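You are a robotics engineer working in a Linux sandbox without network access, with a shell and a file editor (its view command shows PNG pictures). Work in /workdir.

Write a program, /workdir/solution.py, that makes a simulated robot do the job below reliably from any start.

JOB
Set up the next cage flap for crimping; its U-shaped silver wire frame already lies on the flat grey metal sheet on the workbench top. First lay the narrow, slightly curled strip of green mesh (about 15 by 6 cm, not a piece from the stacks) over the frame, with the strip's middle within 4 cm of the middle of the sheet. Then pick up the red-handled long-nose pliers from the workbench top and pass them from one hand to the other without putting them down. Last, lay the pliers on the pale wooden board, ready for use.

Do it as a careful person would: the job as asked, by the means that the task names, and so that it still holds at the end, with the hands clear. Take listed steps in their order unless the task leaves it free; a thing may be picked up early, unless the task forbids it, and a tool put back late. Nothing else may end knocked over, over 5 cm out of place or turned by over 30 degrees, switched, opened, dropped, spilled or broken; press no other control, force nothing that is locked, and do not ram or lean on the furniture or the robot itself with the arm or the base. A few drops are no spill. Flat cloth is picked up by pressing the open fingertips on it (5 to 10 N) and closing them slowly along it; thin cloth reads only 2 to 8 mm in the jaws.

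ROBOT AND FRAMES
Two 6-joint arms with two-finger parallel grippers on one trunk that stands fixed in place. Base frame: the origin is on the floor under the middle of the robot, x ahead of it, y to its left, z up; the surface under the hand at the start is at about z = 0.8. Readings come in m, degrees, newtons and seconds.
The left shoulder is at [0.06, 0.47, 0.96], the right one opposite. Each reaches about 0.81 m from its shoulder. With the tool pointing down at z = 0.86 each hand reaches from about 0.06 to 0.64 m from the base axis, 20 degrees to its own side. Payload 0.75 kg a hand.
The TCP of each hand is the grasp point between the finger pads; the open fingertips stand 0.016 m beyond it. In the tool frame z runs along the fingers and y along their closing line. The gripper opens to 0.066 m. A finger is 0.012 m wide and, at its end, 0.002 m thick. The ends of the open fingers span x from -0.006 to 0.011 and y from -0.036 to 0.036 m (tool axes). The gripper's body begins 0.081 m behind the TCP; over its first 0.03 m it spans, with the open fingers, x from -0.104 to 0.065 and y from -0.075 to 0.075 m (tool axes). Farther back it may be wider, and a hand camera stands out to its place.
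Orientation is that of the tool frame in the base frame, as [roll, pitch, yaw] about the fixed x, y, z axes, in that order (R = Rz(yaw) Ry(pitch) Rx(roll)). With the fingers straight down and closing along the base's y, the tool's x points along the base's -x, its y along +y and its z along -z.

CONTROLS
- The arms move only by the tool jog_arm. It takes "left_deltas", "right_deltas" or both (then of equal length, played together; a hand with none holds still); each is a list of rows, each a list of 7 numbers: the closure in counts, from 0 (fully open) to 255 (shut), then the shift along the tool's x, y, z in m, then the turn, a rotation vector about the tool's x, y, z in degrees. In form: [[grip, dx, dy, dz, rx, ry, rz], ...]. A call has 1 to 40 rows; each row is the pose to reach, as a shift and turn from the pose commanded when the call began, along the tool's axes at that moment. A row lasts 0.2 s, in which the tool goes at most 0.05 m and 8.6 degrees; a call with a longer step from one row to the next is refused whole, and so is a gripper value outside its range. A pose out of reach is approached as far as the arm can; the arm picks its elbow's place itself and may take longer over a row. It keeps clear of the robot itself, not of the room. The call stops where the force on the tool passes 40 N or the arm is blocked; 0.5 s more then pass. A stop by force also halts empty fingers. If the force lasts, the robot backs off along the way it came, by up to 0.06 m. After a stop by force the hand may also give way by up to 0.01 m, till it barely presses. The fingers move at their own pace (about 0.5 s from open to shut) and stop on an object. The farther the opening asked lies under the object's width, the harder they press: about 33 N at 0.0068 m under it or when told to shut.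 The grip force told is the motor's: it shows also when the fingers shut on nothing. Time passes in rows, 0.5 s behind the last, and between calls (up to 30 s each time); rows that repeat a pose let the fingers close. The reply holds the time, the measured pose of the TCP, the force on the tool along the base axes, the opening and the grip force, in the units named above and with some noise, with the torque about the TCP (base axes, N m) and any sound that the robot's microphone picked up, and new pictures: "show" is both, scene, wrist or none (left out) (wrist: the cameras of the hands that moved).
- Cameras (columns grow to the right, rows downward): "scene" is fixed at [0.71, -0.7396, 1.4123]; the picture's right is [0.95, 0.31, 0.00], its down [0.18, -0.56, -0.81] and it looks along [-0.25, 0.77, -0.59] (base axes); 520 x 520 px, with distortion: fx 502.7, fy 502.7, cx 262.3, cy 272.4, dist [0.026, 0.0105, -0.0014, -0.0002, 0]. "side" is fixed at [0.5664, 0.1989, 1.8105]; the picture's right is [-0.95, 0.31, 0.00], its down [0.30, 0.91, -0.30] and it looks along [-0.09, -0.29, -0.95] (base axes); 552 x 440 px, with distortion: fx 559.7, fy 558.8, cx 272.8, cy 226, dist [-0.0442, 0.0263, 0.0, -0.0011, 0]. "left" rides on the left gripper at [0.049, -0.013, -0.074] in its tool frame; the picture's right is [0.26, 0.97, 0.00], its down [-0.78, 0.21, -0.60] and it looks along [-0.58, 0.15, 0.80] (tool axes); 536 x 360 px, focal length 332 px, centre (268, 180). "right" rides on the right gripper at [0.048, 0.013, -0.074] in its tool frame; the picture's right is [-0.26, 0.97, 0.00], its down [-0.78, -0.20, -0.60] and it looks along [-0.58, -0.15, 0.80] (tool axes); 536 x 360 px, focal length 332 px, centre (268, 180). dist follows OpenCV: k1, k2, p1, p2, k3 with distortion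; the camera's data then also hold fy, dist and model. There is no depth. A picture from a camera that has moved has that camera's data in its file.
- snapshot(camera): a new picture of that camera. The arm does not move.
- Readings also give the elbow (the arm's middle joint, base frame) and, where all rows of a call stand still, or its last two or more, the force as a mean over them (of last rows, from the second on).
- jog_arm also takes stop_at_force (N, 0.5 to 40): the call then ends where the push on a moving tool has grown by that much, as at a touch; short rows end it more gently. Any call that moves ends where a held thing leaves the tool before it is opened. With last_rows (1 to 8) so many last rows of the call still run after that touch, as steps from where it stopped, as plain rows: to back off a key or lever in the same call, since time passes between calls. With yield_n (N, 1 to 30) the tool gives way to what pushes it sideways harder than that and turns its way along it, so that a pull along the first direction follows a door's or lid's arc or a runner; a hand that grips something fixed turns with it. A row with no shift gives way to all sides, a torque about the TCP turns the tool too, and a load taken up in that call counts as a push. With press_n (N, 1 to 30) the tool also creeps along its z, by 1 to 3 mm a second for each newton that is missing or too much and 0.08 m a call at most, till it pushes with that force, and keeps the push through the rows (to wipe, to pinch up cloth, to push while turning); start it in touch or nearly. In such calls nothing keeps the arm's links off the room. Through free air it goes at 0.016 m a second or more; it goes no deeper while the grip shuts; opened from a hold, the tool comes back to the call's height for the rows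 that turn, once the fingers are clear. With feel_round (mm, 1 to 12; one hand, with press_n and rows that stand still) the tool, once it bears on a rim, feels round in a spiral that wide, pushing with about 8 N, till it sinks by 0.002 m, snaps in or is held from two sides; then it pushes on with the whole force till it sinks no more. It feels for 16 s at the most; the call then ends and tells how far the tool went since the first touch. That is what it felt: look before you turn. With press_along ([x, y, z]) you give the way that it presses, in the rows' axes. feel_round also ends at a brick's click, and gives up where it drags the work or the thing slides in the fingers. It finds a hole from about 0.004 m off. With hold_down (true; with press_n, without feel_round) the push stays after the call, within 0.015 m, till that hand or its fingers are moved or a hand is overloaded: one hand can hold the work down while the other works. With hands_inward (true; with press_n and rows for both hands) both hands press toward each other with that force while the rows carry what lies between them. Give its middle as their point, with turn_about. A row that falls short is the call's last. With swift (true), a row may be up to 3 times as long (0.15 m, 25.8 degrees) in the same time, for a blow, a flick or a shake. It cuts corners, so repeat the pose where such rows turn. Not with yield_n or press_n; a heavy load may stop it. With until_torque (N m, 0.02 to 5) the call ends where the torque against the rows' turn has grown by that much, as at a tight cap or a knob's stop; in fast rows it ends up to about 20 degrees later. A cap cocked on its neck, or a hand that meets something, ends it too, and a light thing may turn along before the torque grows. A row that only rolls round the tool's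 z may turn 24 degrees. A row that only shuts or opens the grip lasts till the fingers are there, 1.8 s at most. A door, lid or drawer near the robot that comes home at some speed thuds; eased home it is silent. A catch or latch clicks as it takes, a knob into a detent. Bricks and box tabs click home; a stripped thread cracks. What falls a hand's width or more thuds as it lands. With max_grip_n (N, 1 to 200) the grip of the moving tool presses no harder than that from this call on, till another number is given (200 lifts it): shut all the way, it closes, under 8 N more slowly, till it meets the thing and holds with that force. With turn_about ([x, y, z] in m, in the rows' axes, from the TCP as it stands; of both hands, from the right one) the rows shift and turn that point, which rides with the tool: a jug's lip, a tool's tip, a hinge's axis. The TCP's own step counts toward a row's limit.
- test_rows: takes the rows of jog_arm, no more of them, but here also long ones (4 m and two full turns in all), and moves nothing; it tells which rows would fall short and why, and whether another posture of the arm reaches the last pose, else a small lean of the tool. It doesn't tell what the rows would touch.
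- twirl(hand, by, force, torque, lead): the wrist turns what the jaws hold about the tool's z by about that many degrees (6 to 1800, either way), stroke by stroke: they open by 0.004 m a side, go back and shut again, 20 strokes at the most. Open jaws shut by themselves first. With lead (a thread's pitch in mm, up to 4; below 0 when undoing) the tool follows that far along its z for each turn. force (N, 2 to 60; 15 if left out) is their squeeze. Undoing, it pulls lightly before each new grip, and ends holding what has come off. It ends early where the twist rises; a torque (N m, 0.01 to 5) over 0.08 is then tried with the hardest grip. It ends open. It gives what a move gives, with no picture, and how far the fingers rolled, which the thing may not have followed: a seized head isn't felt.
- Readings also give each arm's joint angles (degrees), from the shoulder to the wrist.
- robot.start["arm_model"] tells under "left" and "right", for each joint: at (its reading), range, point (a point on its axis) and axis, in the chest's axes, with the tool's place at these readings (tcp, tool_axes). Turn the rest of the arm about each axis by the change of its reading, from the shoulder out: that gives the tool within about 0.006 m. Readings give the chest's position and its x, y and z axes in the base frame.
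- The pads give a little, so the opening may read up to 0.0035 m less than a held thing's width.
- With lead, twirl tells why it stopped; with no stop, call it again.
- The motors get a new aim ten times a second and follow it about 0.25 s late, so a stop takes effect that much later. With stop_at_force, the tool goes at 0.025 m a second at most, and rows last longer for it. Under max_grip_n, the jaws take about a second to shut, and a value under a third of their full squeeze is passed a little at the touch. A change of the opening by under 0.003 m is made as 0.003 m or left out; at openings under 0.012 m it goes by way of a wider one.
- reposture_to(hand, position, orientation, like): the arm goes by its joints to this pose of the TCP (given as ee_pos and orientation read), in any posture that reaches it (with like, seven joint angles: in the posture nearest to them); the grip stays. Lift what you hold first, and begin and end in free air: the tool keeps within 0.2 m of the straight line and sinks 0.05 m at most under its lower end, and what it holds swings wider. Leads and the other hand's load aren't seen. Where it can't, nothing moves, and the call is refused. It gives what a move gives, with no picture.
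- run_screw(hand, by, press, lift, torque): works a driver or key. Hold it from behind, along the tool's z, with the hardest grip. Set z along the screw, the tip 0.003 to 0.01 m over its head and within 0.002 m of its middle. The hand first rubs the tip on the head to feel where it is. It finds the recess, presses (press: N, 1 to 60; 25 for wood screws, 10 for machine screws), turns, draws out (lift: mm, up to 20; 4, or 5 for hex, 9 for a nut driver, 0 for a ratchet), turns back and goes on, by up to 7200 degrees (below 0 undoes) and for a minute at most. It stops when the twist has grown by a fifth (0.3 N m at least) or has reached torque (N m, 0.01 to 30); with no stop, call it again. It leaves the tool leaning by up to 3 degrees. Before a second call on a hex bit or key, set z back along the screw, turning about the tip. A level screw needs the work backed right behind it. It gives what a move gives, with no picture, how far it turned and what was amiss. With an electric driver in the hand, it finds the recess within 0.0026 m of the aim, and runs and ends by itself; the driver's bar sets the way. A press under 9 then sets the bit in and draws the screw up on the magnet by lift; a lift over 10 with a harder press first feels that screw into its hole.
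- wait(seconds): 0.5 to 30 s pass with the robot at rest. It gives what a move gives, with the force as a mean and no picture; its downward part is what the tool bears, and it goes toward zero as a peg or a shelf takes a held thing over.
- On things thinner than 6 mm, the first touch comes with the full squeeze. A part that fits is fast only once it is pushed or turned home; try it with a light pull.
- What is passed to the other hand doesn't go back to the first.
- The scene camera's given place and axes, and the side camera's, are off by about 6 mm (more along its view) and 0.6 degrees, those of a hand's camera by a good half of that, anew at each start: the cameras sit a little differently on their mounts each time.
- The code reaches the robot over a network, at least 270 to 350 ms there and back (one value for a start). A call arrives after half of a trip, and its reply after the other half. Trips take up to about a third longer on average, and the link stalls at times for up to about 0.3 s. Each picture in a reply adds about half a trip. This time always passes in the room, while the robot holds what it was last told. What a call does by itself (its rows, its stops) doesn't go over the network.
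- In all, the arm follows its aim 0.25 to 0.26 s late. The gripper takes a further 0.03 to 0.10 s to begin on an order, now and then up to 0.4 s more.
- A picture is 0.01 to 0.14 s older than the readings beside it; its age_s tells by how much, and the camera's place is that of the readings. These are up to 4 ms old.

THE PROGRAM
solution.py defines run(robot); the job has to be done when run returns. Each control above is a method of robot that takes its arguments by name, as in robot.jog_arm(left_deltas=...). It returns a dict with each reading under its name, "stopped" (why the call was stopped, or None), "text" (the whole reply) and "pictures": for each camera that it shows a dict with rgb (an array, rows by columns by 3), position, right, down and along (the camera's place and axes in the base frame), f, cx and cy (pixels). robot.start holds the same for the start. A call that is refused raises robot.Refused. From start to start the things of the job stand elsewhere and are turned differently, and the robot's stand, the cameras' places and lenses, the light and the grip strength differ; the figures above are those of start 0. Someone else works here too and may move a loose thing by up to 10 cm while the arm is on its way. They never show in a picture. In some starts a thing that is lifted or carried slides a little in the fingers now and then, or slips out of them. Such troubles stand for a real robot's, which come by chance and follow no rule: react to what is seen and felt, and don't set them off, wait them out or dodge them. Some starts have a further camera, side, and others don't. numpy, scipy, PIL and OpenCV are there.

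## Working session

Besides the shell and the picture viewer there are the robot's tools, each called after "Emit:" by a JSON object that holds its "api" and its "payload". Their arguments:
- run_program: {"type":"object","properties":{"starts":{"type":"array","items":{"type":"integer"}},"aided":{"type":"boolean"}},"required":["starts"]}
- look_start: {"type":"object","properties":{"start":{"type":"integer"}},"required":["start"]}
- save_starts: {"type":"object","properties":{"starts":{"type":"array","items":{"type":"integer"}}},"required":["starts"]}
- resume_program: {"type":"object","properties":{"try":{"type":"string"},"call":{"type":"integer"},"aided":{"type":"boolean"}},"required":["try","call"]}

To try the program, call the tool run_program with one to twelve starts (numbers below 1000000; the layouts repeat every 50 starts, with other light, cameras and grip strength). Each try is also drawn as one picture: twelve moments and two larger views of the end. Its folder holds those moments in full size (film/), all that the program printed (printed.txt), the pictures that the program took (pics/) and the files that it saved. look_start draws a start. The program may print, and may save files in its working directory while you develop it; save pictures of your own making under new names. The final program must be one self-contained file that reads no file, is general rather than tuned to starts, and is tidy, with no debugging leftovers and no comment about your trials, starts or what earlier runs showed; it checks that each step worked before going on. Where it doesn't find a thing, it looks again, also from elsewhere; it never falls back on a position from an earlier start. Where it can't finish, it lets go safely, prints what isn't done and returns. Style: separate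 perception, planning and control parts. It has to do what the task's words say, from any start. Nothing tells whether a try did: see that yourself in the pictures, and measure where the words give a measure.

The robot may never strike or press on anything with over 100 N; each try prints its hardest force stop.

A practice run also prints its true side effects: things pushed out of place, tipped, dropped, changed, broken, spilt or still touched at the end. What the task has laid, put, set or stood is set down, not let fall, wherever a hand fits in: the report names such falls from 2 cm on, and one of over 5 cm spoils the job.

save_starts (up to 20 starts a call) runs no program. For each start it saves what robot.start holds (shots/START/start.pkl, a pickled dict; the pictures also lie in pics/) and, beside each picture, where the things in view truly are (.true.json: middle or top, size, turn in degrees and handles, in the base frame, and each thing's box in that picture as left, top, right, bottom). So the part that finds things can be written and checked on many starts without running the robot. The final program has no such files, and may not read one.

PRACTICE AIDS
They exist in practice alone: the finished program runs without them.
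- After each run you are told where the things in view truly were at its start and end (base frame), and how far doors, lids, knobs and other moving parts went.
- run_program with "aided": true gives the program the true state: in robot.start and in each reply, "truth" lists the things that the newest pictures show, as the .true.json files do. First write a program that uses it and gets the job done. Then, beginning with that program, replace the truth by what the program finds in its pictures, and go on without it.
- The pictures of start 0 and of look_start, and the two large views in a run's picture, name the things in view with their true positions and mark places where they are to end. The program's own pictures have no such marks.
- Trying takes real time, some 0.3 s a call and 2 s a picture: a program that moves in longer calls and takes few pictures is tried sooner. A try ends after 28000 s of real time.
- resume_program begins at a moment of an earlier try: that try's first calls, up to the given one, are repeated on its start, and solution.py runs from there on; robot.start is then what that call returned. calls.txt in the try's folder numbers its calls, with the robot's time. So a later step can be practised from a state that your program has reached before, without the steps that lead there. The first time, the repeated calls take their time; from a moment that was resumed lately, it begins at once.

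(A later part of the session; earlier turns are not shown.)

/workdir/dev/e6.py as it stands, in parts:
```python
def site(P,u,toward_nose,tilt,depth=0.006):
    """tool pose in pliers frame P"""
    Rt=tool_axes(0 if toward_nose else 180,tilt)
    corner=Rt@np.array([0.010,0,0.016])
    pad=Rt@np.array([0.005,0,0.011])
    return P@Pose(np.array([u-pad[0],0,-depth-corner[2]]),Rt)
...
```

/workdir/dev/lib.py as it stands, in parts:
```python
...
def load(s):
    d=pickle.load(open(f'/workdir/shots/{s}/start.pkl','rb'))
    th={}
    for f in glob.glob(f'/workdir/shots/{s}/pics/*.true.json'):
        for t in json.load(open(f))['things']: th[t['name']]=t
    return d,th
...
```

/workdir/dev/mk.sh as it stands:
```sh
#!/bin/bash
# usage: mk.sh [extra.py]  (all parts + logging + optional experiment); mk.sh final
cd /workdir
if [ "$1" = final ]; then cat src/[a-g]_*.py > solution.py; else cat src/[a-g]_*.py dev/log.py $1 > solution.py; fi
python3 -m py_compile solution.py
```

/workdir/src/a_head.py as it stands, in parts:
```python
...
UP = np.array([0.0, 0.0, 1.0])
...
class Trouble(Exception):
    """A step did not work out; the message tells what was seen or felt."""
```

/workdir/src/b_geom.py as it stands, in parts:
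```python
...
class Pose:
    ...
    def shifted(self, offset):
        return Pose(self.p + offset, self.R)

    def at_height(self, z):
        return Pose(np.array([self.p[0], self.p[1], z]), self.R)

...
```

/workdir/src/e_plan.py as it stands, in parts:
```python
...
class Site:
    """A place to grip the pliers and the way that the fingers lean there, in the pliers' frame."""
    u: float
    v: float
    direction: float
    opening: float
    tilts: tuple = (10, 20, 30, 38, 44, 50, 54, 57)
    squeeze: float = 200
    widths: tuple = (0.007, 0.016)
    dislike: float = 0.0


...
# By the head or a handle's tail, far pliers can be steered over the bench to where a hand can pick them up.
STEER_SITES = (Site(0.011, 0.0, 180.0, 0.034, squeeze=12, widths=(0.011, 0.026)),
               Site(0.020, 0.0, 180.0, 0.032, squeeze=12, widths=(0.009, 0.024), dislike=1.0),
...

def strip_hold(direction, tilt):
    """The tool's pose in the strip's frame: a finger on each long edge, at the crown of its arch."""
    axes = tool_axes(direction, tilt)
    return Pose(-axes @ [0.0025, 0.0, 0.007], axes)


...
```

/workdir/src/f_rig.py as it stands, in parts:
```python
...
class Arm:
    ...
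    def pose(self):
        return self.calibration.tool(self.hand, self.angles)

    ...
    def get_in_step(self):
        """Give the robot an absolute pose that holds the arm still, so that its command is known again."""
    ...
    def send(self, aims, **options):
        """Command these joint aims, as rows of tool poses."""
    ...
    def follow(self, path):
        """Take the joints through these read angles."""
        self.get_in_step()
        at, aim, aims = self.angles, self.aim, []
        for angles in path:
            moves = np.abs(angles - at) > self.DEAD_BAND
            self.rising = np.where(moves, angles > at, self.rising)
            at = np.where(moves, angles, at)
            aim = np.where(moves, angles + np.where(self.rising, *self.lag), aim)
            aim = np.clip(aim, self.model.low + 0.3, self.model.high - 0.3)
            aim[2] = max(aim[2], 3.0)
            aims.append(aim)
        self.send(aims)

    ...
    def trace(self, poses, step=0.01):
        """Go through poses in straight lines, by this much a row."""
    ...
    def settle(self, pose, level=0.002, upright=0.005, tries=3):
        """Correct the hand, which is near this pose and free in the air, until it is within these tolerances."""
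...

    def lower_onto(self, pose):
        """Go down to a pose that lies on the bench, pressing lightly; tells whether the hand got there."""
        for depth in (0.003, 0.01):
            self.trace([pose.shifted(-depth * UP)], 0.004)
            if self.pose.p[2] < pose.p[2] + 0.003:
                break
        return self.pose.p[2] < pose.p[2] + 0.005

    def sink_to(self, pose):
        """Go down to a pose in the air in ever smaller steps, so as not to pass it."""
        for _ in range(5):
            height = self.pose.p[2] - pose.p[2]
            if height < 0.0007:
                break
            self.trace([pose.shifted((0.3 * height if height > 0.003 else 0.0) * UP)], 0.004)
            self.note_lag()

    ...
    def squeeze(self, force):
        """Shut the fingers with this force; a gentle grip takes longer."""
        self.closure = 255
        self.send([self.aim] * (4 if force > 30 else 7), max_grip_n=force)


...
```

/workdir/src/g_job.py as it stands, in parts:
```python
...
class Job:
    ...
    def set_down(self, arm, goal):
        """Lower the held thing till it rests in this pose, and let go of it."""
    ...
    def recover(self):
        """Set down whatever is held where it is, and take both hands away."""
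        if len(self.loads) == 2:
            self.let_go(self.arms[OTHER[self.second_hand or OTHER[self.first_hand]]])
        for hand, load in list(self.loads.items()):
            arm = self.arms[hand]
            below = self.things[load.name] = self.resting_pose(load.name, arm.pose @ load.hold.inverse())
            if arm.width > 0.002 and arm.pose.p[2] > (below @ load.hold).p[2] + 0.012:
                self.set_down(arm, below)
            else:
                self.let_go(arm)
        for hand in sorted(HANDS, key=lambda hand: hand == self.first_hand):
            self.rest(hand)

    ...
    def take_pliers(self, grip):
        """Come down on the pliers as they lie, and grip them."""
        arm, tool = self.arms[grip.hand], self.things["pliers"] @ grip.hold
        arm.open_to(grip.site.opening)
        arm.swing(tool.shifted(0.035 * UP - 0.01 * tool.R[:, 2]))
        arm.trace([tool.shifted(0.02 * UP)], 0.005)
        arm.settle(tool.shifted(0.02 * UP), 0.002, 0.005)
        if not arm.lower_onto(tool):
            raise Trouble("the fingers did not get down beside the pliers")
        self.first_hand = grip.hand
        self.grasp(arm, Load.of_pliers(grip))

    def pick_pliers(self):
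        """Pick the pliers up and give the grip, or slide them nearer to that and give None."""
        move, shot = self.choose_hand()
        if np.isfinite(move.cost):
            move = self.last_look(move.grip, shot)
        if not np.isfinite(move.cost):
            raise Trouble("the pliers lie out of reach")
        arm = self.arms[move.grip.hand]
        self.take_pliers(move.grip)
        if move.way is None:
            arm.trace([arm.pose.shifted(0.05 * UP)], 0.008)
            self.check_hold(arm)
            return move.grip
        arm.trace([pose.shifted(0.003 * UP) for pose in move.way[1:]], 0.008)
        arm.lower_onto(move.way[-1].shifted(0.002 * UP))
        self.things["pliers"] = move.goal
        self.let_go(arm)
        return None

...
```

Emit:
{"api": "run_program", "payload": {"starts": [30,23], "aided": true}}

```text
start 30: the program ran to its end; ended at 697 s after 459 calls; force stops 0; side effects: nose pliers is still touched; nose pliers handle is still touched; nose pliers was dragged, not carried; picture: runs/038_start30/film.png
truly, at the start (base frame, m): curled fifteen by six centimetre mesh panel middle [0.362, -0.005, 0.807], turned 154.0 degrees; zinc sheet middle [0.41, -0.23, 0.801], turned -90.0 degrees; long-nose pliers middle [0.672, -0.121, 0.807], turned -177.0 degrees; cage base board middle [0.356, 0.197, 0.807], turned 95.0 degrees; wire frame middle [0.451, -0.209, 0.803], turned -90.0 degrees; bottle cap middle [0.589, -0.431, 0.995], turned -70.0 degrees; water bottle middle [0.589, -0.431, 0.899], turned -70.0 degrees
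truly, at the end (base frame, m): curled fifteen by six centimetre mesh panel middle [0.362, -0.005, 0.807], turned 154.0 degrees; zinc sheet middle [0.41, -0.23, 0.801], turned -90.0 degrees; long-nose pliers middle [0.61, -0.121, 0.807], turned -178.0 degrees; cage base board middle [0.356, 0.197, 0.807], turned 95.0 degrees; long-nose pliers handle middle [0.632, -0.143, 0.807], turned to -0.0 degrees (shut 0.0, open 30.0); wire frame middle [0.443, -0.211, 0.803], turned -82.0 degrees; water bottle middle [0.589, -0.431, 0.899], turned -70.0 degrees; spike stand middle [0.726, 0.133, 0.867], turned -90.0 degrees; mesh square middle [0.742, 0.133, 0.825], turned -90.0 degrees; mesh square middle [0.742, 0.133, 0.821], turned -91.0 degrees; mesh square middle [0.742, 0.133, 0.826], turned -90.0 degrees; mesh square middle [0.743, 0.133, 0.819], turned -90.0 degrees; mesh square middle [0.743, 0.132, 0.836], turned -91.0 degrees; mesh square middle [0.743, 0.133, 0.828], turned -90.0 degrees; mesh square middle [0.743, 0.133, 0.83], turned -91.0 degrees; mesh square middle [0.742, 0.133, 0.838], turned -91.0 degrees
truly, parts that move: row of wire tips turns from 0 (shut) to 120 (open) degrees: -0 at the start, -0 to -0 on the way, -0 at the end; row of wire ends turns from 0 (shut) to 100 (open) degrees: 0 at the start, 0 to 0 on the way, 0 at the end; row of wire tips turns from 0 (shut) to 120 (open) degrees: -0 at the start, -0 to -0 on the way, -0 at the end; row of wire tips turns from 0 (shut) to 120 (open) degrees: -0 at the start, -0 to -0 on the way, -0 at the end; long-nose pliers handle turns from 0 (shut) to 30 (open) degrees: 0 at the start, 0 to 0 on the way, -0 at the end

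start 23: the program ran to its end; ended at 742 s after 482 calls; force stops 0; side effects: nose pliers was dragged, not carried; picture: runs/038_start23/film.png
truly, at the start (base frame, m): curled fifteen by six centimetre mesh panel middle [0.26, -0.053, 0.807], turned 93.0 degrees; zinc sheet middle [0.41, -0.23, 0.801], turned -90.0 degrees; long-nose pliers middle [0.674, -0.052, 0.807], turned -172.0 degrees; cage base board middle [0.318, 0.159, 0.807], turned 86.0 degrees; wire frame middle [0.451, -0.209, 0.803], turned -90.0 degrees; bottle cap middle [0.589, -0.431, 0.995], turned -70.0 degrees; water bottle middle [0.589, -0.431, 0.899], turned -70.0 degrees
truly, at the end (base frame, m): curled fifteen by six centimetre mesh panel middle [0.26, -0.053, 0.807], turned 93.0 degrees; zinc sheet middle [0.41, -0.23, 0.801], turned -90.0 degrees; long-nose pliers middle [0.651, -0.052, 0.807], turned -168.0 degrees; cage base board middle [0.318, 0.159, 0.807], turned 86.0 degrees; long-nose pliers handle middle [0.676, -0.071, 0.807], turned to -0.0 degrees (shut 0.0, open 30.0); wire frame middle [0.451, -0.209, 0.803], turned -90.0 degrees; row of wire tips middle [0.74, 0.091, 0.834], turned to -0.0 degrees (shut 0.0, open 120.0); row of wire tips middle [0.741, 0.091, 0.82], turned to -0.0 degrees (shut 0.0, open 120.0); row of wire tips middle [0.742, 0.09, 0.83], turned to -0.0 degrees (shut 0.0, open 120.0); row of wire tips middle [0.742, 0.09, 0.836], turned to -0.0 degrees (shut 0.0, open 120.0); row of wire tips middle [0.742, 0.09, 0.824], turned to -0.0 degrees (shut 0.0, open 120.0); row of wire tips middle [0.741, 0.09, 0.837], turned to -0.0 degrees (shut 0.0, open 120.0); row of wire tips middle [0.742, 0.09, 0.818], turned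 to 0.0 degrees (shut 0.0, open 120.0); row of wire tips middle [0.742, 0.091, 0.826], turned to -0.0 degrees (shut 0.0, open 120.0); row of wire tips middle [0.742, 0.091, 0.832], turned to -0.0 degrees (shut 0.0, open 120.0); row of wire tips middle [0.743, 0.09, 0.828], turned to -0.0 degrees (shut 0.0, open 120.0)
truly, parts that move: row of wire tips turns from 0 (shut) to 120 (open) degrees: -0 at the start, -0 to -0 on the way, -0 at the end; row of wire tips turns from 0 (shut) to 120 (open) degrees: -0 at the start, -0 to -0 on the way, -0 at the end; long-nose pliers handle turns from 0 (shut) to 30 (open) degrees: 0 at the start, 0 to 0 on the way, -0 at the end; row of wire tips turns from 0 (shut) to 120 (open) degrees: -0 at the start, -0 to -0 on the way, -0 at the end; row of wire tips turns from 0 (shut) to 120 (open) degrees: -0 at the start, -0 to -0 on the way, -0 at the end; row of wire tips turns from 0 (shut) to 120 (open) degrees: -0 at the start, -0 to -0 on the way, -0 at the end; row of wire tips turns from 0 (shut) to 120 (open) degrees: -0 at the start, -0 to -0 on the way, -0 at the end; row of wire tips turns from 0 (shut) to 120 (open) degrees: -0 at the start, -0 to -0 on the way, -0 at the end
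```

```bash
cd /workdir; for f in runs/038_start*/table.txt; do echo $f; sed 's/ F14//; s/ t57//' $f; done
```

```text
runs/038_start23/table.txt
bench [-0.7 -0.6 -0.9]
u30 dz4 err [0.4 0.6 4.5] |  w11.0 f14 d 0,1,1 |  w11.0 pull 18,-3,1
u37 dz4 err [0.7 0.4 4. ] |  w9.1 f13 d 1,-2,-1 |  w9.1 pull 20,2,1
u45 dz4 err [0.2 0.3 4.2] |  w6.6 f15 d 0,-0,-1 |  w6.6 pull 18,-1,0
u30 dz5 err [0.9 1.3 4.9] |  w11.0 f12 d -0,0,1 |  w10.9 pull 20,-1,-1
u37 dz5 err [ 0.8 -0.8  4.1] |  w8.8 f13 d -1,-1,-1 |  w8.6 pull 19,2,1
u45 dz5 err [0.5 1.2 4.1] |  w6.6 f16 d 0,0,0 |  w6.6 pull 19,0,1
u30 dz3 err [-0.2  0.   1.5] |  w11.7 f13 d 0,0,0 |  w11.0 pull 20,-0,2
u37 dz3 err [0.1 0.5 3.1] |  w9.3 f13 d 0,0,-0 |  w9.1 pull 20,1,-0
u45 dz3 err [1.1 0.4 1.9] |  w6.4 f18 d -0,0,1 |  w5.6 pull 15,-0,-1
u30 dz6 err [ 0.2 -0.2  6.5] |  w10.9 f13 d 0,-0,-1 |  w10.9 pull 19,1,1
u37 dz6 err [0.8 0.5 6.5] |  w8.3 f14 d 0,-1,-1 |  w8.3 pull 19,-0,-0
u45 dz6 err [1.1 1.2 3.6] |  w6.1 f12 d -1,1,1 |  w6.1 pull 19,-1,-0
u30 dz4 err [ 0.6 -0.6  3.4] |  w11.0 f12 d 0,-1,-1 |  w11.0 pull 18,-1,-0
u37 dz4 err [ 1.1 -0.1  2.2] |  w9.0 f13 d 0,-0,-1 |  w9.0 pull 19,-0,1
u45 dz4 err [ 0.2 -0.6  4. ] |  w6.4 f16 d 0,-0,-1 | L w0.0 pull -28,-0,2
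u30 dz5 err [-0.   0.4  5.1] |  w11.0 f13 d -1,-2,-1 |  w11.0 pull 19,0,1
u37 dz5 err [0.6 1.4 3.3] |  w9.3 f13 d 1,1,1 |  w9.3 pull 19,-1,-0
u45 dz5 err [ 0.1 -1.2  5.2] |  w6.6 f17 d 0,-2,-2 |  w6.6 pull 17,1,1
u30 dz7 err [0.1 0.1 6.8] |  w10.9 f12 d 0,0,-0 |  w10.7 pull 19,0,-0
u37 dz7 err [-0.4  0.4  6. ] |  w8.8 f13 d 0,-0,-1 |  w8.6 pull 20,-2,-0
u45 dz7 err [-0.5 -1.   7.1] |  w6.1 f17 d 0,-0,-1 |  w6.1 pull 18,-1,-0
u30 dz2 err [0.1 1.  0.6] | L w0.0 f0 d -34,1,-1
u37 dz2 err [ 0.1  1.4 -0.2] |  w9.9 f13 d -1,0,0 |  w9.8 pull 18,-2,2
u45 dz2 err [-0.3 -0.1  2.6] |  w7.0 f15 d 0,-0,-1 | L w0.0 pull -23,0,2
runs/038_start30/table.txt
bench [-1.6 -1.4 -1.6]
u30 dz4 err [0.3 0.1 3.5] |  w11.9 f13 d 1,1,-0 |  w11.3 pull 17,2,-0
u37 dz4 err [0.4 0.1 2.9] |  w9.0 f17 d -1,-1,-1 |  w9.0 pull 19,-1,0
u45 dz4 err [-0.1 -0.1  4.5] |  w7.0 f21 d -1,-1,-0 |  w7.0 pull 19,-1,-0
u30 dz5 err [1.2 1.6 3.4] |  w11.6 f13 d 0,0,-0 |  w11.6 pull 17,-1,-0
u37 dz5 err [0.9 1.1 2.7] |  w9.9 f15 d -0,0,1 |  w9.6 pull 18,2,-0
u45 dz5 err [-0.5  0.6  4.7] |  w7.5 f19 d -0,0,1 |  w7.5 pull 18,0,-0
u30 dz3 err [-1.3 -0.7  4.5] |  w11.9 f14 d -1,-1,-1 |  w11.9 pull 20,2,1
u37 dz3 err [1.1 1.4 1.6] |  w9.6 f16 d 0,0,0 |  w9.3 pull 19,-1,0
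u45 dz3 err [0.2 1.  3.5] |  w7.2 f19 d 0,0,-0 |  w7.2 pull 19,-1,-0
u30 dz6 err [1.  0.6 6.1] |  w11.6 f13 d 0,-0,-1 |  w11.6 pull 19,0,0
u37 dz6 err [0.3 1.2 4.5] |  w9.0 f17 d -1,0,-0 |  w9.0 pull 20,-1,-0
u45 dz6 err [0.1 0.2 6.6] |  w6.7 f21 d 0,0,-0 |  w6.7 pull 18,-0,-0
u30 dz4 err [-0.5 -0.4  4.3] |  w11.9 f13 d 0,-1,-1 |  w11.9 pull 20,1,1
u37 dz4 err [-0.5  0.2  4.3] |  w9.9 f13 d 0,-0,-1 |  w9.9 pull 18,-0,1
u45 dz4 err [-0.6  0.   4.6] |  w7.2 f20 d 0,0,0 |  w7.2 pull 20,-1,0
u30 dz5 err [0.8 0.2 3.7] |  w11.9 f13 d 1,0,1 |  w11.9 pull 19,-0,-1
u37 dz5 err [-0.3  0.8  4.9] |  w9.6 f17 d -1,0,-0 |  w9.3 pull 19,-1,-0
u45 dz5 err [-0.4 -1.4  5.3] |  w7.0 f21 d 1,-1,-1 |  w7.0 pull 19,1,0
u30 dz7 err [-0.   0.1  6.3] |  w11.0 f12 d -1,-0,-1 |  w11.0 pull 20,2,1
u37 dz7 err [0.2 1.5 6.2] |  w9.0 f17 d 1,1,1 |  w8.7 pull 17,-1,-1
u45 dz7 err [ 0.3 -1.2  5.9] |  w6.7 f22 d 0,-1,-1 |  w6.7 pull 19,1,1
u30 dz2 err [-0.1  0.4  1.8] |  w12.5 f13 d 0,0,-0 |  w11.6 pull 18,-1,2
u37 dz2 err [-0.1 -0.3  1.5] |  w10.1 f14 d 0,0,-0 |  w9.9 pull 18,-1,-0
u45 dz2 err [ 0.4 -0.6  0.2] |  w7.8 f19 d 0,-1,-1 |  w6.7 pull 15,0,1
```

```bash
cd /workdir; python3 - <<'E'
p='/workdir/src/e_plan.py'; s=open(p).read()
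s=s.replace('''    """A place to grip the pliers and the way that the fingers lean there, in the pliers' frame."""''','''    """A place to grip the pliers, in their frame: how the fingers lean there, and how far above the bench they end."""''')
s=s.replace('''    widths: tuple = (0.007, 0.016)
    dislike''','''    widths: tuple = (0.007, 0.016)
    lift: float = 0.0
    dislike''')
a=s.index('STEER_SITES = '); b=s.index('def strip_hold(')
s=s[:a]+'''STEER_SITES = (Site(0.011, 0.0, 180.0, 0.034, squeeze=14, widths=(0.011, 0.026), lift=0.005),
               Site(0.020, 0.0, 180.0, 0.032, squeeze=14, widths=(0.009, 0.024), lift=0.005, dislike=1.0),
               Site(-0.086, -0.0205, 0.0, 0.028, squeeze=14, widths=(0.006, 0.016)),
               Site(-0.086, 0.0205, 0.0, 0.028, squeeze=14, widths=(0.006, 0.016), dislike=1.0))
# The tapering nose holds only between the very fingertips, and only serves for a gentle, straight tug.
TUG_SITES = tuple(Site(u, 0.0, 180.0, 0.026, squeeze=14, widths=(0.002, 0.02), lift=0.006, dislike=dislike)
                  for u, dislike in ((0.028, 0.0), (0.035, 0.4), (0.041, 1.0), (0.047, 2.5)))


'''+s[b:]
open(p,'w').write(s)
p='/workdir/src/f_rig.py'; s=open(p).read()
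a=s.index('    def lower_onto('); b=s.index('    def sink_to(')
s=s[:a]+'''    def lower_onto(self, pose, press=0.003):
        """Go down to a pose that lies on the bench, aiming this much lower; tells whether the hand got there."""
        for depth in (press, press + 0.007):
            self.trace([pose.shifted(-depth * UP)], 0.004)
            if self.pose.p[2] < pose.p[2] + 0.003:
                break
        return self.pose.p[2] < pose.p[2] + 0.002 + press

'''+s[b:]
open(p,'w').write(s)
p='/workdir/src/g_job.py'; s=open(p).read()
s=s.replace('''        if not arm.lower_onto(tool):
            raise Trouble("the fingers did not get down beside the pliers")
''','''        if not arm.lower_onto(tool, 0.005):
            raise Trouble("the fingers did not get down beside the pliers")
        if grip.site.lift:
            tool = tool.at_height(arm.pose.p[2] + grip.site.lift)
            arm.trace([tool.shifted(0.014 * UP)], 0.005)
            arm.settle(tool.shifted(0.014 * UP), 0.003, 0.006, 2)
            arm.sink_to(tool)
            if abs(arm.pose.p[2] - tool.p[2]) > 0.0025:
                raise Trouble("the fingertips did not come level with the pliers' jaws")
''')
s=s.replace('''        arm.trace([pose.shifted(0.003 * UP) for pose in move.way[1:]], 0.008)
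        arm.lower_onto(move.way[-1].shifted(0.002 * UP))
''','''        height = arm.pose.p[2] - move.way[0].p[2]
        arm.trace([pose.shifted((height + 0.002) * UP) for pose in move.way[1:]], 0.008)
        arm.sink_to(move.way[-1].shifted((height + 0.003) * UP))
''')
s=s.replace('''            if arm.width > 0.002 and arm.pose.p[2] > (below @ load.hold).p[2] + 0.012:
                self.set_down(arm, below)
''','''            aloft = arm.pose.p[2] > (below @ load.hold).p[2] + 0.015
            if aloft:
                arm.squeeze(load.squeeze)
            if aloft and arm.width > 0.002:
                self.set_down(arm, below)
''')
open(p,'w').write(s)
p='/workdir/src/f_rig.py'; s=open(p).read()
s=s.replace('''        self.closure = 255
        self.send(''','''        self.get_in_step()
        self.closure = 255
        self.send(''')
open(p,'w').write(s)
E
dev/mk.sh
```

```text
(no output)
```

Emit:
{"api": "run_program", "payload": {"starts": [11,17,22,36]}}

```text
start 11: the program ran to its end; ended at 389 s after 171 calls; force stops 0; side effects: base board was pushed out of place; picture: runs/039_start11/film.png
truly, at the start (base frame, m): curled fifteen by six centimetre mesh panel middle [0.392, 0.009, 0.807], turned 122.0 degrees; zinc sheet middle [0.41, -0.18, 0.801], turned -90.0 degrees; long-nose pliers middle [0.721, 0.0, 0.807], turned 129.0 degrees; cage base board middle [0.352, 0.238, 0.807], turned 82.0 degrees; wire frame middle [0.451, -0.159, 0.803], turned -90.0 degrees; bottle cap middle [0.589, -0.381, 0.995], turned -70.0 degrees; finished mesh flap middle [0.598, 0.344, 0.822], turned 138.0 degrees; finished mesh flap middle [0.597, 0.352, 0.829], turned 138.0 degrees; finished mesh flap middle [0.601, 0.346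, 0.825], turned 137.0 degrees; finished mesh flap middle [0.602, 0.354, 0.836], turned 139.0 degrees; finished mesh flap middle [0.594, 0.343, 0.812], turned 136.0 degrees; finished mesh flap middle [0.597, 0.356, 0.832], turned 134.0 degrees; finished mesh flap middle [0.59, 0.349, 0.815], turned 135.0 degrees; finished mesh flap middle [0.592, 0.345, 0.808], turned 137.0 degrees; finished mesh flap middle [0.591, 0.361, 0.819], turned 131.0 degrees; finished mesh flap middle [0.591, 0.348, 0.802], turned 131.0 degrees
truly, at the end (base frame, m): curled fifteen by six centimetre mesh panel middle [0.403, -0.17, 0.81], turned 0.0 degrees; zinc sheet middle [0.41, -0.18, 0.801], turned -90.0 degrees; long-nose pliers middle [0.356, 0.237, 0.807], turned 70.0 degrees; cage base board middle [0.362, 0.433, 0.807], turned 89.0 degrees; long-nose pliers handle middle [0.327, 0.226, 0.807], turned to 0.5 degrees (shut 0.0, open 30.0); bottle cap middle [0.589, -0.381, 0.995], turned -70.0 degrees; wire frame middle [0.451, -0.159, 0.803], turned -90.0 degrees; water bottle middle [0.589, -0.381, 0.899], turned -70.0 degrees
truly, parts that move: long-nose pliers handle turns from 0 (shut) to 30 (open) degrees: 0 at the start, 0 to 1.2 on the way, 0.5 at the end; row of wire ends turns from 0 (shut) to 100 (open) degrees: -0 at the start, -0 to -0 on the way, -0 at the end; row of wire tips turns from 0 (shut) to 120 (open) degrees: -0 at the start, -0 to -0 on the way, -0 at the end; row of wire ends turns from 0 (shut) to 100 (open) degrees: -0 at the start, -0 to -0 on the way, -0 at the end; row of wire tips turns from 0 (shut) to 120 (open) degrees: -0 at the start, -0 to -0 on the way, -0 at the end; row of wire tips turns from 0 (shut) to 120 (open) degrees: -0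 at the start, -0 to -0 on the way, -0 at the end; row of wire tips turns from 0 (shut) to 120 (open) degrees: -0 at the start, -0 to -0 on the way, -0 at the end; row of wire ends turns from 0 (shut) to 100 (open) degrees: -0 at the start, -0 to -0 on the way, -0 at the end
Trying again: the left hand reads 0 mm on the pliers.
Trying again: the left hand was stopped: stopped in row 10 (left hand): the held thing left the tool; the commanded pose is now the measured one.
Trying again: the board is out of reach.
Trying again: the pliers lie out of reach.
Trying again: the pliers lie out of reach.
Trying again: the pliers lie out of reach.
Trying again: the pliers lie out of reach.
Not done: lay the pliers on the board. In the end the pliers lie out of reach.

start 17: the program ran to its end; ended at 267 s after 115 calls; force stops 0; side effects: none; picture: runs/039_start17/film.png
truly, at the start (base frame, m): curled fifteen by six centimetre mesh panel middle [0.356, -0.019, 0.807], turned 34.0 degrees; zinc sheet middle [0.46, -0.23, 0.801], turned -90.0 degrees; long-nose pliers middle [0.738, 0.008, 0.807], turned -153.0 degrees; cage base board middle [0.43, 0.15, 0.807], turned 0.0 degrees; wire frame middle [0.501, -0.209, 0.803], turned -90.0 degrees
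truly, at the end (base frame, m): curled fifteen by six centimetre mesh panel middle [0.461, -0.22, 0.81], turned 0.0 degrees; zinc sheet middle [0.46, -0.23, 0.801], turned -90.0 degrees; long-nose pliers middle [0.753, 0.034, 0.807], turned -144.0 degrees; cage base board middle [0.43, 0.15, 0.807], turned 0.0 degrees; wire frame middle [0.501, -0.209, 0.803], turned -90.0 degrees; bottle cap middle [0.639, -0.431, 0.995], turned -70.0 degrees
truly, parts that move: row of wire tips turns from 0 (shut) to 120 (open) degrees: -0 at the start, -0 to -0 on the way, -0 at the end; long-nose pliers handle turns from 0 (shut) to 30 (open) degrees: 0 at the start, 0 to 0 on the way, -0 at the end; row of wire tips turns from 0 (shut) to 120 (open) degrees: -0 at the start, -0 to -0 on the way, -0 at the end; row of wire tips turns from 0 (shut) to 120 (open) degrees: -0 at the start, -0 to -0 on the way, -0 at the end; row of wire tips turns from 0 (shut) to 120 (open) degrees: -0 at the start, -0 to -0 on the way, -0 at the end; row of wire tips turns from 0 (shut) to 120 (open) degrees: -0 at the start, -0 to -0 on the way, -0 at the end; row of wire tips turns from 0 (shut) to 120 (open) degrees: -0 at the start, -0 to -0 on the way, -0 at the end; row of wire tips turns from 0 (shut) to 120 (open) degrees: -0 at the start, -0 to -0 on the way, -0 at the end
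Trying again: the right hand was stopped: stopped in row 3 (right hand): the held thing left the tool; the commanded pose is now the measured one.
Trying again: the pliers lie out of reach.
Trying again: the pliers lie out of reach.
Trying again: the pliers lie out of reach.
Trying again: the pliers lie out of reach.
Not done: pass the pliers from hand to hand; lay the pliers on the board. In the end the pliers lie out of reach.

start 22: the program ran to its end; ended at 347 s after 165 calls; force stops 0; side effects: none; picture: runs/039_start22/film.png
truly, at the start (base frame, m): curled fifteen by six centimetre mesh panel middle [0.427, -0.029, 0.807], turned 106.0 degrees; zinc sheet middle [0.46, -0.23, 0.801], turned -90.0 degrees; long-nose pliers middle [0.729, -0.002, 0.807], turned -139.0 degrees; cage base board middle [0.353, 0.202, 0.807], turned -68.0 degrees; wire frame middle [0.501, -0.209, 0.803], turned -90.0 degrees; bottle cap middle [0.639, -0.431, 0.995], turned -70.0 degrees
truly, at the end (base frame, m): curled fifteen by six centimetre mesh panel middle [0.447, -0.219, 0.81], turned -180.0 degrees; zinc sheet middle [0.46, -0.23, 0.801], turned -90.0 degrees; long-nose pliers middle [0.345, 0.202, 0.822], turned -79.0 degrees; cage base board middle [0.35, 0.202, 0.807], turned -67.0 degrees; long-nose pliers handle middle [0.364, 0.227, 0.822], turned to 0.0 degrees (shut 0.0, open 30.0); wire frame middle [0.501, -0.209, 0.803], turned -90.0 degrees; bottle cap middle [0.639, -0.431, 0.995], turned -70.0 degrees
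truly, parts that move: long-nose pliers handle turns from 0 (shut) to 30 (open) degrees: 0 at the start, 0 to 0.7 on the way, 0 at the end; row of wire tips turns from 0 (shut) to 120 (open) degrees: -0 at the start, -0 to -0 on the way, -0 at the end; row of wire tips turns from 0 (shut) to 120 (open) degrees: -0 at the start, -0 to -0 on the way, -0 at the end
Trying again: the fingertips did not come level with the pliers' jaws.
Trying again: the right hand was stopped: stopped in row 2 (left hand): the held thing left the tool; the commanded pose is now the measured one.
Done: the strip lies over the frame, and the pliers changed hands and lie on the board.

start 36: the program ran to its end; ended at 384 s after 173 calls; force stops 0; side effects: none; picture: runs/039_start36/film.png
truly, at the start (base frame, m): curled fifteen by six centimetre mesh panel middle [0.418, -0.058, 0.807], turned -94.0 degrees; zinc sheet middle [0.46, -0.23, 0.801], turned -90.0 degrees; long-nose pliers middle [0.716, -0.015, 0.807], turned -111.0 degrees; cage base board middle [0.43, 0.15, 0.807], turned 0.0 degrees; wire frame middle [0.501, -0.209, 0.803], turned -90.0 degrees; bottle cap middle [0.639, -0.431, 0.995], turned -70.0 degrees; water bottle middle [0.639, -0.431, 0.899], turned -70.0 degrees
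truly, at the end (base frame, m): curled fifteen by six centimetre mesh panel middle [0.45, -0.22, 0.81], turned 180.0 degrees; zinc sheet middle [0.46, -0.23, 0.801], turned -90.0 degrees; long-nose pliers middle [0.433, 0.141, 0.822], turned 3.0 degrees; cage base board middle [0.43, 0.15, 0.807], turned 0.0 degrees; wire frame middle [0.501, -0.209, 0.803], turned -90.0 degrees; long-nose pliers handle middle [0.411, 0.163, 0.822], turned to 0.5 degrees (shut 0.0, open 30.0); bottle cap middle [0.639, -0.431, 0.995], turned -70.0 degrees
truly, parts that move: long-nose pliers handle turns from 0 (shut) to 30 (open) degrees: 0 at the start, 0 to 0.5 on the way, 0.5 at the end; row of wire tips turns from 0 (shut) to 120 (open) degrees: -0 at the start, -0 to -0 on the way, -0 at the end; row of wire tips turns from 0 (shut) to 120 (open) degrees: -0 at the start, -0 to -0 on the way, -0 at the end
Trying again: the right hand reads 0 mm on the pliers.
Trying again: the right hand reads 0 mm on the pliers.
Trying again: the right hand was stopped: stopped in row 1 (right hand): the held thing left the tool; the commanded pose is now the measured one.
Done: the strip lies over the frame, and the pliers changed hands and lie on the board.
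```

```bash
cd /workdir; awk '/meeting/{f=1} f' runs/039_start11/notes.txt | head -32 | cut -c1-190
```

```text
118 meeting [l NECK t44 k0.0] [r END t44 k0.0] -> (0.360,0.050,0.868 y76 t0) 
119 swing (0.363,0.009,0.879 y90 t44) . -> None err [-2.   2.2 -1.4] dz 2.4 0.6 F [15.0, -13.1, -6.8] e84 p35
120 trace [1] 0.005 -> None err [ 0.  -0.6  0.4] dz -0.3 0.5 F [2.0, -1.8, 3.4] e85 p35
121 swing (0.283,-0.025,1.004 y-148 t0) -> None err [ 1.4 -0.8  6.1] dz -6.1 1.0 F [-9.1, -18.6, -6.2] e49 p92
122 held_pliers [1] (0.360,0.050,0.868 y76 t0) -> (0.357,0.052,0.869 y75 t0) 
123 swing (0.351,-0.060,0.913 y-100 t44) None -> None err [0.6 0.4 2.8] dz -2.4 0.5 F [10.7, 12.0, -4.0] e98 p29
124 held_pliers [2] (0.360,0.050,0.868 y76 t0) -> (0.357,0.053,0.871 y77 t4) 
126 trace [1] 0.005 -> None err [ 2.  -0.9  1. ] dz -2.1 0.5 F [2.2, 1.7, 5.3] e100 p26
127 trace [1] 0.005 -> None err [2.1 1.6 1.1] dz -2.3 0.7 F [5.0, 5.9, -7.0] e100 p27
128 trace [1] 0.005 -> None err [-1.2  0.9 -0.7] dz 1.4 0.3 F [10.7, 11.0, -4.8] e100 p27
129 trace [1] 0.004 -> None err [ 0.3  0.4 -0.1] dz -0.1 0.4 F [-8.1, -10.7, 4.6] e97 p25
130 squeeze 200 -> None w10.4
132 trace [2] 0.008 -> None err [-3.3 -0.6 -3.4] dz 4.7 0.2 F [11.7, -12.9, -3.3] e86 p42
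134 swing (0.220,0.380,1.080 y180 t10) -> None err [ 3.8  2.7 -5.6] dz 6.2 2.0 F [8.7, -5.8, 6.5] e101 p104
135 swing (0.348,0.181,0.863 y-108 t44) . -> None err [ 5.3 -3.3  3.3] dz -6.1 1.0 F [-13.5, -30.8, 0.7] e37 p33
136 trace [1] 0.005 -> None err [ 4.1 -0.8  4.4] dz -6.0 0.3 F [13.5, 26.2, -3.3] e37 p32
137 trace [1] 0.005 -> None err [5.3 1.6 4.4] dz -6.8 0.7 F [12.1, 25.4, -7.1] e37 p33
138 trace [1] 0.005 -> None err [2.9 0.8 1.4] dz -3.0 0.9 F [9.5, 20.4, -7.9] e37 p33
141 search [3] . -> <(0.359,0.402,0.815 y89 t0) 0.7099> board_cue
141 has_moved board right -> True 
142 squeeze 200 -> None w10.3
143 trace [1] 0.008 -> None err [-4.  -0.2 -2.4] dz 4.5 0.7 F [2.4, 5.7, 5.0] e39 p29
144 trace [1] 0.005 -> None err [ 0.6 -0.  -0.1] dz -0.3 0.6 F [-8.7, -18.2, 4.2] e39 p29
145 trace [1] 0.004 -> None err [-7.9 -1.2 -5. ] dz 9.1 0.9 F [-1.3, -3.3, 9.0] e39 p27
146 trace [1] 0.004 -> None err [-13.8  -1.3  -9.1] dz 16.1 1.5 F [-9.5, -20.6, 13.7] e39 p27
148 trace [2] 0.008 -> None err [-8.  -0.2 -4.6] dz 8.9 1.5 F [9.1, 20.6, -5.3] e51 p27
149 set_down r (0.359,0.261,0.807 y67 t0) -> None 
150 swing (0.240,-0.330,1.080 y180 t10) -> None err [  3.1  -1.9 -10.8] dz 11.2 3.1 F [8.7, 6.4, 5.1] e95 p101
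151 swing (0.248,0.182,0.926 y-109 t40) -> None err [6.2 0.7 5.2] dz -8.0 1.0 F [-5.3, -24.3, -0.2] e44 p41
152 search [1] . -> <(0.360,0.434,0.815 y87 t0) 0.732> board_cue
152 search [1] . -> <(0.362,0.272,0.807 y68 t0) 0.6303> red_cue
152 measure_pliers [1] -> (0.358,0.268,0.807 y70 t0) 
```

```bash
cd /workdir; for s in 11 17 22 36; do echo == $s; awk '/last_look/{f=1} f{print} /squeeze/{if(f){getline; print; getline; print}; f=0}' runs/039_start$s/notes.txt | sed 's/-> None //; s/; the commanded.*//' | grep -v "swing" | cut -c1-150 | head -44; done
```

```text
== 11
58 last_look [l (0.028, 0.0) t54 k10] . -> Move 13.2 [l (0.041, 0.0) t50 k10] (0.644,0.071,0.807 y140 t0) 
61 trace [1] 0.005 err [ 0.5  2.  -0.1] dz -0.3 1.0 F [-27.2, 17.0, 4.9] e28 p28
62 trace [1] 0.005 err [0.  0.1 0.8] dz -0.5 0.2 F [-28.7, 16.2, 4.1] e26 p29
63 trace [1] 0.004 err [-2.8 -0.1 -2.4] dz 3.7 0.1 F [-25.9, 16.1, 8.7] e27 p26
64 trace [1] 0.005 err [11.  -0.8  7.2] dz -13.1 0.8 F [28.1, -15.9, -9.4] e27 p28
65 trace [1] 0.005 err [ 6.2 -0.1  2.5] dz -6.3 1.1 F [3.6, -1.5, -9.6] e26 p29
66 trace [1] 0.005 err [-6.   1.4 -2.6] dz 6.3 0.9 F [32.6, -18.8, -6.9] e27 p28
67 trace [1] 0.004 err [-0.5 -0.2 -0.3] dz 0.6 0.3 F [5.8, -2.3, 5.0] e27 p27
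68 trace [1] 0.004 err [ 2.  -1.   0.4] dz -1.8 0.5 F [-29.0, 16.4, 4.3] e27 p28
69 squeeze 14 w0.0
71 trace [2] 0.008 err [-6.7  0.6 -2.2] dz 6.5 0.6 F [26.8, -17.3, -4.6] e42 p27
77 last_look [l (0.035, 0.0) t57 k0] . -> Move 12.6 [l (0.035, 0.0) t57 k0] (0.634,0.046,0.807 y146 t0) 
80 trace [1] 0.005 err [-0.2 -0.4  0.6] dz -0.1 0.4 F [-24.0, 19.1, 5.4] e30 p17
81 trace [1] 0.004 err [-3.8 -0.  -1.1] dz 3.8 0.4 F [-20.5, 15.7, 6.2] e29 p15
82 trace [1] 0.005 err [3.5 0.9 2.1] dz -4.1 1.0 F [28.1, -21.7, -10.6] e30 p17
83 trace [1] 0.004 err [ 0.2 -1.6 -0.3] dz 0.0 0.6 F [-16.4, 12.2, 4.5] e30 p17
84 trace [1] 0.004 err [-0.3 -0.8 -0.3] dz 0.4 0.3 F [-26.0, 20.0, 5.3] e29 p16
85 squeeze 14 w9.8
   ! 86 jog_arm ['stopped in row 10 (left hand): the held thing left the tool
86 trace [12] 0.008 RAISED the left hand was stopped: stopped in row 10 (left hand): the held thing left the tool
95 last_look [l (0.011, 0.0) t50 k10] . -> Move 5.0 [l (0.011, 0.0) t50 k10] (0.609,0.102,0.807 y150 t0) 
98 trace [1] 0.005 err [-0.1  1.7  0.3] dz -0.2 0.7 F [-20.1, 18.0, 5.8] e37 p26
99 trace [1] 0.004 err [-4.2 -1.1 -1.3] dz 4.0 0.6 F [-21.2, 18.1, 8.3] e36 p24
100 trace [1] 0.005 err [ 2.5 -1.   2.1] dz -3.3 0.4 F [23.8, -19.7, -9.0] e36 p26
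101 trace [1] 0.004 err [ 5.6 -1.3  1.5] dz -5.2 0.9 F [-12.3, 10.9, 5.3] e37 p25
102 squeeze 14 w15.1
103 trace [12] 0.008 err [-3.5 -0.7 -2.4] dz 4.0 0.4 F [20.8, -16.1, -7.2] e55 p31
104 trace [1] 0.004 err [-2.8 -0.6 -1.5] dz 2.9 0.4 F [20.8, -14.3, -6.0] e55 p31
112 last_look [l NECK t44 k0.0] . -> Move 1.4 [l NECK t44 k0.0] None 
115 trace [1] 0.005 err [0.1 0.2 0.2] dz -0.2 0.3 F [-20.9, 15.4, 4.2] e40 p32
116 trace [1] 0.004 err [-4.8  0.1 -1.2] dz 4.2 0.6 F [-5.4, 4.2, 5.4] e40 p30
117 squeeze 200 w10.2
118 trace [1] 0.008 err [3.2 1.3 2.7] dz -4.1 0.5 F [-0.3, -0.4, -9.6] e38 p36
118 meeting [l NECK t44 k0.0] [r END t44 k0.0] -> (0.360,0.050,0.868 y76 t0) 
== 17
58 last_look [r (0.041, 0.0) t57 k0] . -> Move 13.7 [r (0.041, 0.0) t57 k10] (0.649,-0.051,0.807 y-142 t0) 
61 trace [1] 0.005 err [0.  0.  1.5] dz -0.9 0.4 F [-14.6, -6.1, 4.0] e27 p17
62 trace [1] 0.004 err [-3.5 -1.4 -1.9] dz 4.0 0.3 F [-25.4, -13.5, 9.4] e28 p14
63 trace [1] 0.005 err [ 3.2 -2.   2. ] dz -3.8 0.4 F [30.5, 16.5, -10.3] e28 p15
64 trace [1] 0.004 err [ 0.4 -0.4 -1.2] dz 0.4 0.4 F [-21.4, -12.3, 5.7] e29 p15
65 trace [1] 0.004 err [ 0.  -0.2  0.2] dz -0.1 0.1 F [-27.8, -16.7, 6.7] e28 p15
66 trace [1] 0.004 err [-1.1 -0.1 -0.2] dz 1.0 0.2 F [-19.4, -10.3, 6.1] e28 p15
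67 trace [1] 0.004 err [ 1.3 -0.8  0.6] dz -1.4 0.7 F [-1.8, -2.0, 4.0] e28 p15
68 squeeze 14 w7.7
   ! 69 jog_arm ['stopped in row 3 (right hand): the held thing left the tool
69 trace [12] 0.008 RAISED the right hand was stopped: stopped in row 3 (right hand): the held thing left the tool
== 22
59 last_look [r (0.041, 0.0) t54 k0] . -> Move 12.8 [r (0.041, 0.0) t54 k0] (0.657,-0.077,0.807 y-139 t0) 
62 trace [1] 0.005 err [-0.7  0.5  1.3] dz -0.2 0.6 F [-30.7, -16.3, 5.4] e26 p24
63 trace [1] 0.004 err [-4.5 -0.8 -2.1] dz 4.9 0.4 F [-12.0, -7.3, 8.7] e26 p22
64 trace [1] 0.005 err [ 2.  -0.5  1.9] dz -2.8 0.2 F [21.6, 11.2, -9.0] e27 p24
65 trace [1] 0.004 err [-0.1 -0.4 -0.5] dz 0.4 0.4 F [6.9, 3.4, 4.9] e28 p22
66 trace [1] 0.004 err [4.2 1.3 1.4] dz -4.2 0.7 F [-29.6, -14.1, 6.1] e27 p23
67 trace [2] 0.008 err [-7.9 -0.  -2.5] dz 7.9 0.7 F [27.7, 15.6, -5.1] e44 p21
71 search [1] . -> <(0.719,-0.021,0.807 y-140 t0) 0.8424> red_cue
71 measure_pliers [1] -> (0.715,-0.025,0.807 y-139 t0) 
71 choose_hand -> <Move 12.5 [r (0.035, 0.0) t57 k0] (0.655,-0.078,0.807 y-139 t0) .> 
71 measure_pliers [1] -> (0.715,-0.026,0.807 y-139 t0) 
73 measure_pliers [2] -> (0.716,-0.025,0.807 y-139 t0) 
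73 last_look [r (0.035, 0.0) t57 k0] . -> Move 12.6 [r (0.035, 0.0) t57 k0] (0.656,-0.077,0.807 y-139 t0) 
76 trace [1] 0.005 err [-0.6 -0.7  0.4] dz 0.3 0.3 F [-28.9, -14.4, 5.6] e28 p19
77 trace [1] 0.004 err [-4.7 -0.9 -1. ] dz 4.5 0.5 F [-20.5, -10.9, 9.8] e27 p18
78 trace [1] 0.005 err [3.2 0.4 2.8] dz -4.2 0.2 F [29.4, 13.8, -11.8] e28 p19
79 trace [1] 0.004 err [2.  0.6 0.1] dz -1.7 0.4 F [2.6, 2.2, 4.8] e28 p19
80 trace [1] 0.004 err [ 1.1 -0.1 -0.2] dz -0.9 0.5 F [-26.3, -12.2, 7.9] e28 p19
81 squeeze 14 w9.5
82 trace [12] 0.008 err [-6.  -0.3 -1.7] dz 5.4 0.9 F [20.9, 12.4, -9.4] e54 p20
83 trace [1] 0.004 err [-3.2 -0.2 -1.2] dz 3.1 0.7 F [24.2, 11.8, -9.0] e55 p20
91 last_look [r (0.011, 0.0) t44 k0] . -> Move 4.1 [r (0.011, 0.0) t44 k0] (0.607,-0.096,0.807 y-165 t0) 
94 trace [1] 0.005 err [1.7 0.7 0.6] dz -1.6 0.2 F [-24.7, -14.7, 3.2] e38 p30
95 trace [1] 0.004 err [-4.6 -0.1 -2.5] dz 5.0 0.3 F [-27.0, -14.8, 8.7] e38 p28
96 trace [1] 0.005 err [-1.5  0.9 -0.4] dz 1.4 0.6 F [27.0, 16.1, -7.9] e38 p30
97 trace [1] 0.004 err [ 0.4 -0.5 -0.5] dz 0.1 0.5 F [6.3, 4.1, 6.3] e38 p29
98 trace [1] 0.004 err [1.7 1.2 0.6] dz -1.6 0.3 F [-19.9, -11.5, 5.6] e38 p29
99 squeeze 14 w15.0
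100 trace [12] 0.008 err [-3.8 -0.1 -1.3] dz 3.6 0.5 F [17.5, 15.0, -10.1] e61 p25
101 trace [1] 0.004 err [-1.1 -0.6 -0.2] dz 0.9 0.3 F [3.2, 1.9, 3.8] e61 p25
109 last_look [r NECK t44 k0.0] . -> Move 1.4 [r NECK t44 k0.0] None 
112 trace [1] 0.005 err [ 0.  -0.4  0.5] dz -0.4 0.6 F [-21.4, -15.7, 4.4] e41 p27
113 trace [1] 0.004 err [-4.6  0.1 -2.4] dz 5.0 0.3 F [-18.6, -14.6, 7.1] e41 p26
114 squeeze 200 w10.5
115 trace [1] 0.008 err [1.  0.  1.9] dz -2.1 0.4 F [-1.8, -0.7, -10.1] e39 p32
115 meeting [r NECK t44 k0.0] [l END t44 k0.0] -> (0.360,-0.050,0.868 y-104 t0) 
143 last_look [l END t38 k0.0] . -> Move 7.3 [l END t38 k0.0] None 
146 trace [1] 0.005 err [-0.3 -1.1 -0.8] dz 0.8 0.2 F [0.8, 1.2, 5.5] e86 p41
147 trace [1] 0.004 err [-3.7  0.4 -2.2] dz 4.0 0.7 F [-2.7, 2.9, 11.2] e86 p39
148 squeeze 200 w10.7
149 trace [1] 0.008 err [ 3.7 -0.7  2.2] dz -4.1 0.2 F [-2.0, 1.4, -11.7] e85 p43
== 36
59 last_look [r (0.041, 0.0) t57 k-20] . -> Move 13.6 [r (0.041, 0.0) t57 k-20] (0.676,-0.110,0.807 y-132 t0) 
62 trace [1] 0.005 err [-0.2  0.   0.4] dz -0.0 0.3 F [-25.7, -9.3, 7.0] e29 p26
63 trace [1] 0.004 err [-3.4  1.3 -0.5] dz 3.1 0.3 F [-20.6, -6.4, 9.5] e28 p26
64 trace [1] 0.005 err [2.7 0.4 1.4] dz -3.0 0.4 F [26.0, 10.0, -12.8] e29 p26
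65 trace [1] 0.004 err [ 1.6  2.5 -0.6] dz -1.0 0.8 F [-24.8, -8.2, 8.6] e29 p27
66 trace [1] 0.004 err [-0.6  0.2  0.2] dz 0.4 0.7 F [-18.8, -7.8, 7.8] e28 p26
67 squeeze 14 w0.0
69 trace [2] 0.008 err [-6.8 -2.8 -0.2] dz 5.9 0.9 F [25.3, 10.4, -8.3] e45 p25
71 trace [2] 0.008 err [-6.9 -0.1 -1.3] dz 6.5 1.1 F [21.8, 8.0, -5.0] e55 p26
76 last_look [r (0.035, 0.0) t57 k-20] . -> Move 13.6 [r (0.041, 0.0) t57 k-20] (0.675,-0.106,0.807 y-134 t0) 
79 trace [1] 0.005 err [-0.8  0.9  1.1] dz 0.0 0.1 F [-25.7, -9.4, 6.3] e29 p25
80 trace [1] 0.004 err [-3.3 -1.2 -1.4] dz 3.5 0.7 F [-12.2, -5.0, 6.9] e29 p23
81 trace [1] 0.005 err [10.8 -1.2  5.6] dz -12.1 0.3 F [25.1, 8.8, -13.4] e30 p24
82 trace [1] 0.005 err [ 0.2 -1.2 -1. ] dz 0.4 0.3 F [27.6, 10.7, -11.4] e30 p25
83 trace [1] 0.004 err [ 0.8 -1.  -0.3] dz -0.5 0.4 F [-21.7, -9.2, 8.8] e30 p24
84 trace [1] 0.004 err [-1.   0.2 -0.8] dz 1.3 0.3 F [-17.4, -6.5, 8.1] e30 p23
85 trace [1] 0.004 err [-0.3  0.3 -0.4] dz 0.5 0.3 F [-18.5, -7.9, 8.8] e30 p23
86 squeeze 14 w0.0
88 trace [2] 0.008 err [-5.  -2.6 -1.3] dz 4.9 0.6 F [23.3, 9.1, -8.9] e47 p22
90 trace [2] 0.008 err [-5.5 -1.5 -2.4] dz 5.9 0.7 F [21.3, 9.0, -5.3] e57 p24
95 last_look [r (0.035, 0.0) t57 k-20] . -> Move 13.4 [r (0.035, 0.0) t57 k-20] (0.671,-0.100,0.807 y-138 t0) 
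98 trace [1] 0.005 err [ 1.2  0.3 -0.2] dz -0.9 0.5 F [-26.4, -10.4, 7.0] e28 p21
99 trace [1] 0.004 err [-3.5  0.1 -1.2] dz 3.6 0.5 F [-22.4, -8.9, 12.0] e26 p20
100 trace [1] 0.005 err [10.7  0.2  5. ] dz -11.8 1.0 F [26.8, 10.1, -12.3] e27 p22
101 trace [1] 0.005 err [ 0.8 -0.5 -0. ] dz -0.6 0.4 F [24.7, 9.1, -11.2] e27 p22
102 trace [1] 0.004 err [6.1 0.  2.2] dz -6.3 0.4 F [-5.5, -2.6, 4.4] e28 p21
103 squeeze 14 w8.6
104 trace [12] 0.008 err [-3.8 -2.9 -0.7] dz 3.2 0.8 F [21.5, 9.5, -10.3] e54 p21
105 trace [1] 0.004 err [-3.1 -2.2 -1. ] dz 2.9 0.5 F [22.4, 9.5, -10.6] e54 p21
118 last_look [r (0.011, 0.0) t50 k0] . -> Move 4.5 [r (0.011, 0.0) t50 k0] (0.607,-0.096,0.807 y-165 t0) 
121 trace [1] 0.005 err [2.1 0.7 0.4] dz -1.9 0.3 F [-23.5, -10.4, 5.8] e36 p31
122 trace [1] 0.004 err [-3.3  0.4 -1.7] dz 3.6 0.3 F [-18.5, -7.9, 7.4] e35 p30
123 trace [1] 0.005 err [ 3.1 -0.2  2.2] dz -3.8 0.3 F [28.1, 11.0, -9.3] e36 p31
124 trace [1] 0.004 err [0.4 1.1 0.8] dz -0.9 0.4 F [-25.3, -10.6, 6.9] e35 p31
125 trace [1] 0.004 err [-3.   1.1 -0.3] dz 2.6 0.4 F [8.0, 2.8, 4.0] e35 p30
126 trace [1] 0.004 err [ 2.1 -0.7  1.3] dz -2.4 0.3 F [9.6, 3.5, 1.4] e36 p29
127 squeeze 14 w14.9
128 trace [12] 0.008 err [ 2.  -1.2  0.3] dz -1.4 0.3 F [13.3, 8.8, -8.0] e53 p36
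130 trace [2] 0.008 err [ 1.1  0.7 -1.3] dz 0.5 0.3 F [19.5, 14.1, -4.0] e59 p41
135 last_look [r NECK t44 k0.0] . -> Move 1.1 [r NECK t44 k0.0] None 
138 trace [1] 0.005 err [ 0.5 -0.4  0.1] dz -0.5 0.3 F [-21.4, -15.2, 4.0] e42 p28
139 trace [1] 0.004 err [-4.2  1.5 -1.4] dz 3.9 0.9 F [6.2, 3.5, 6.6] e43 p25
140 squeeze 200 w10.3
141 trace [1] 0.008 err [ 4.6 -0.3  3.4] dz -5.6 0.5 F [-1.8, -0.7, -9.7] e42 p30
```

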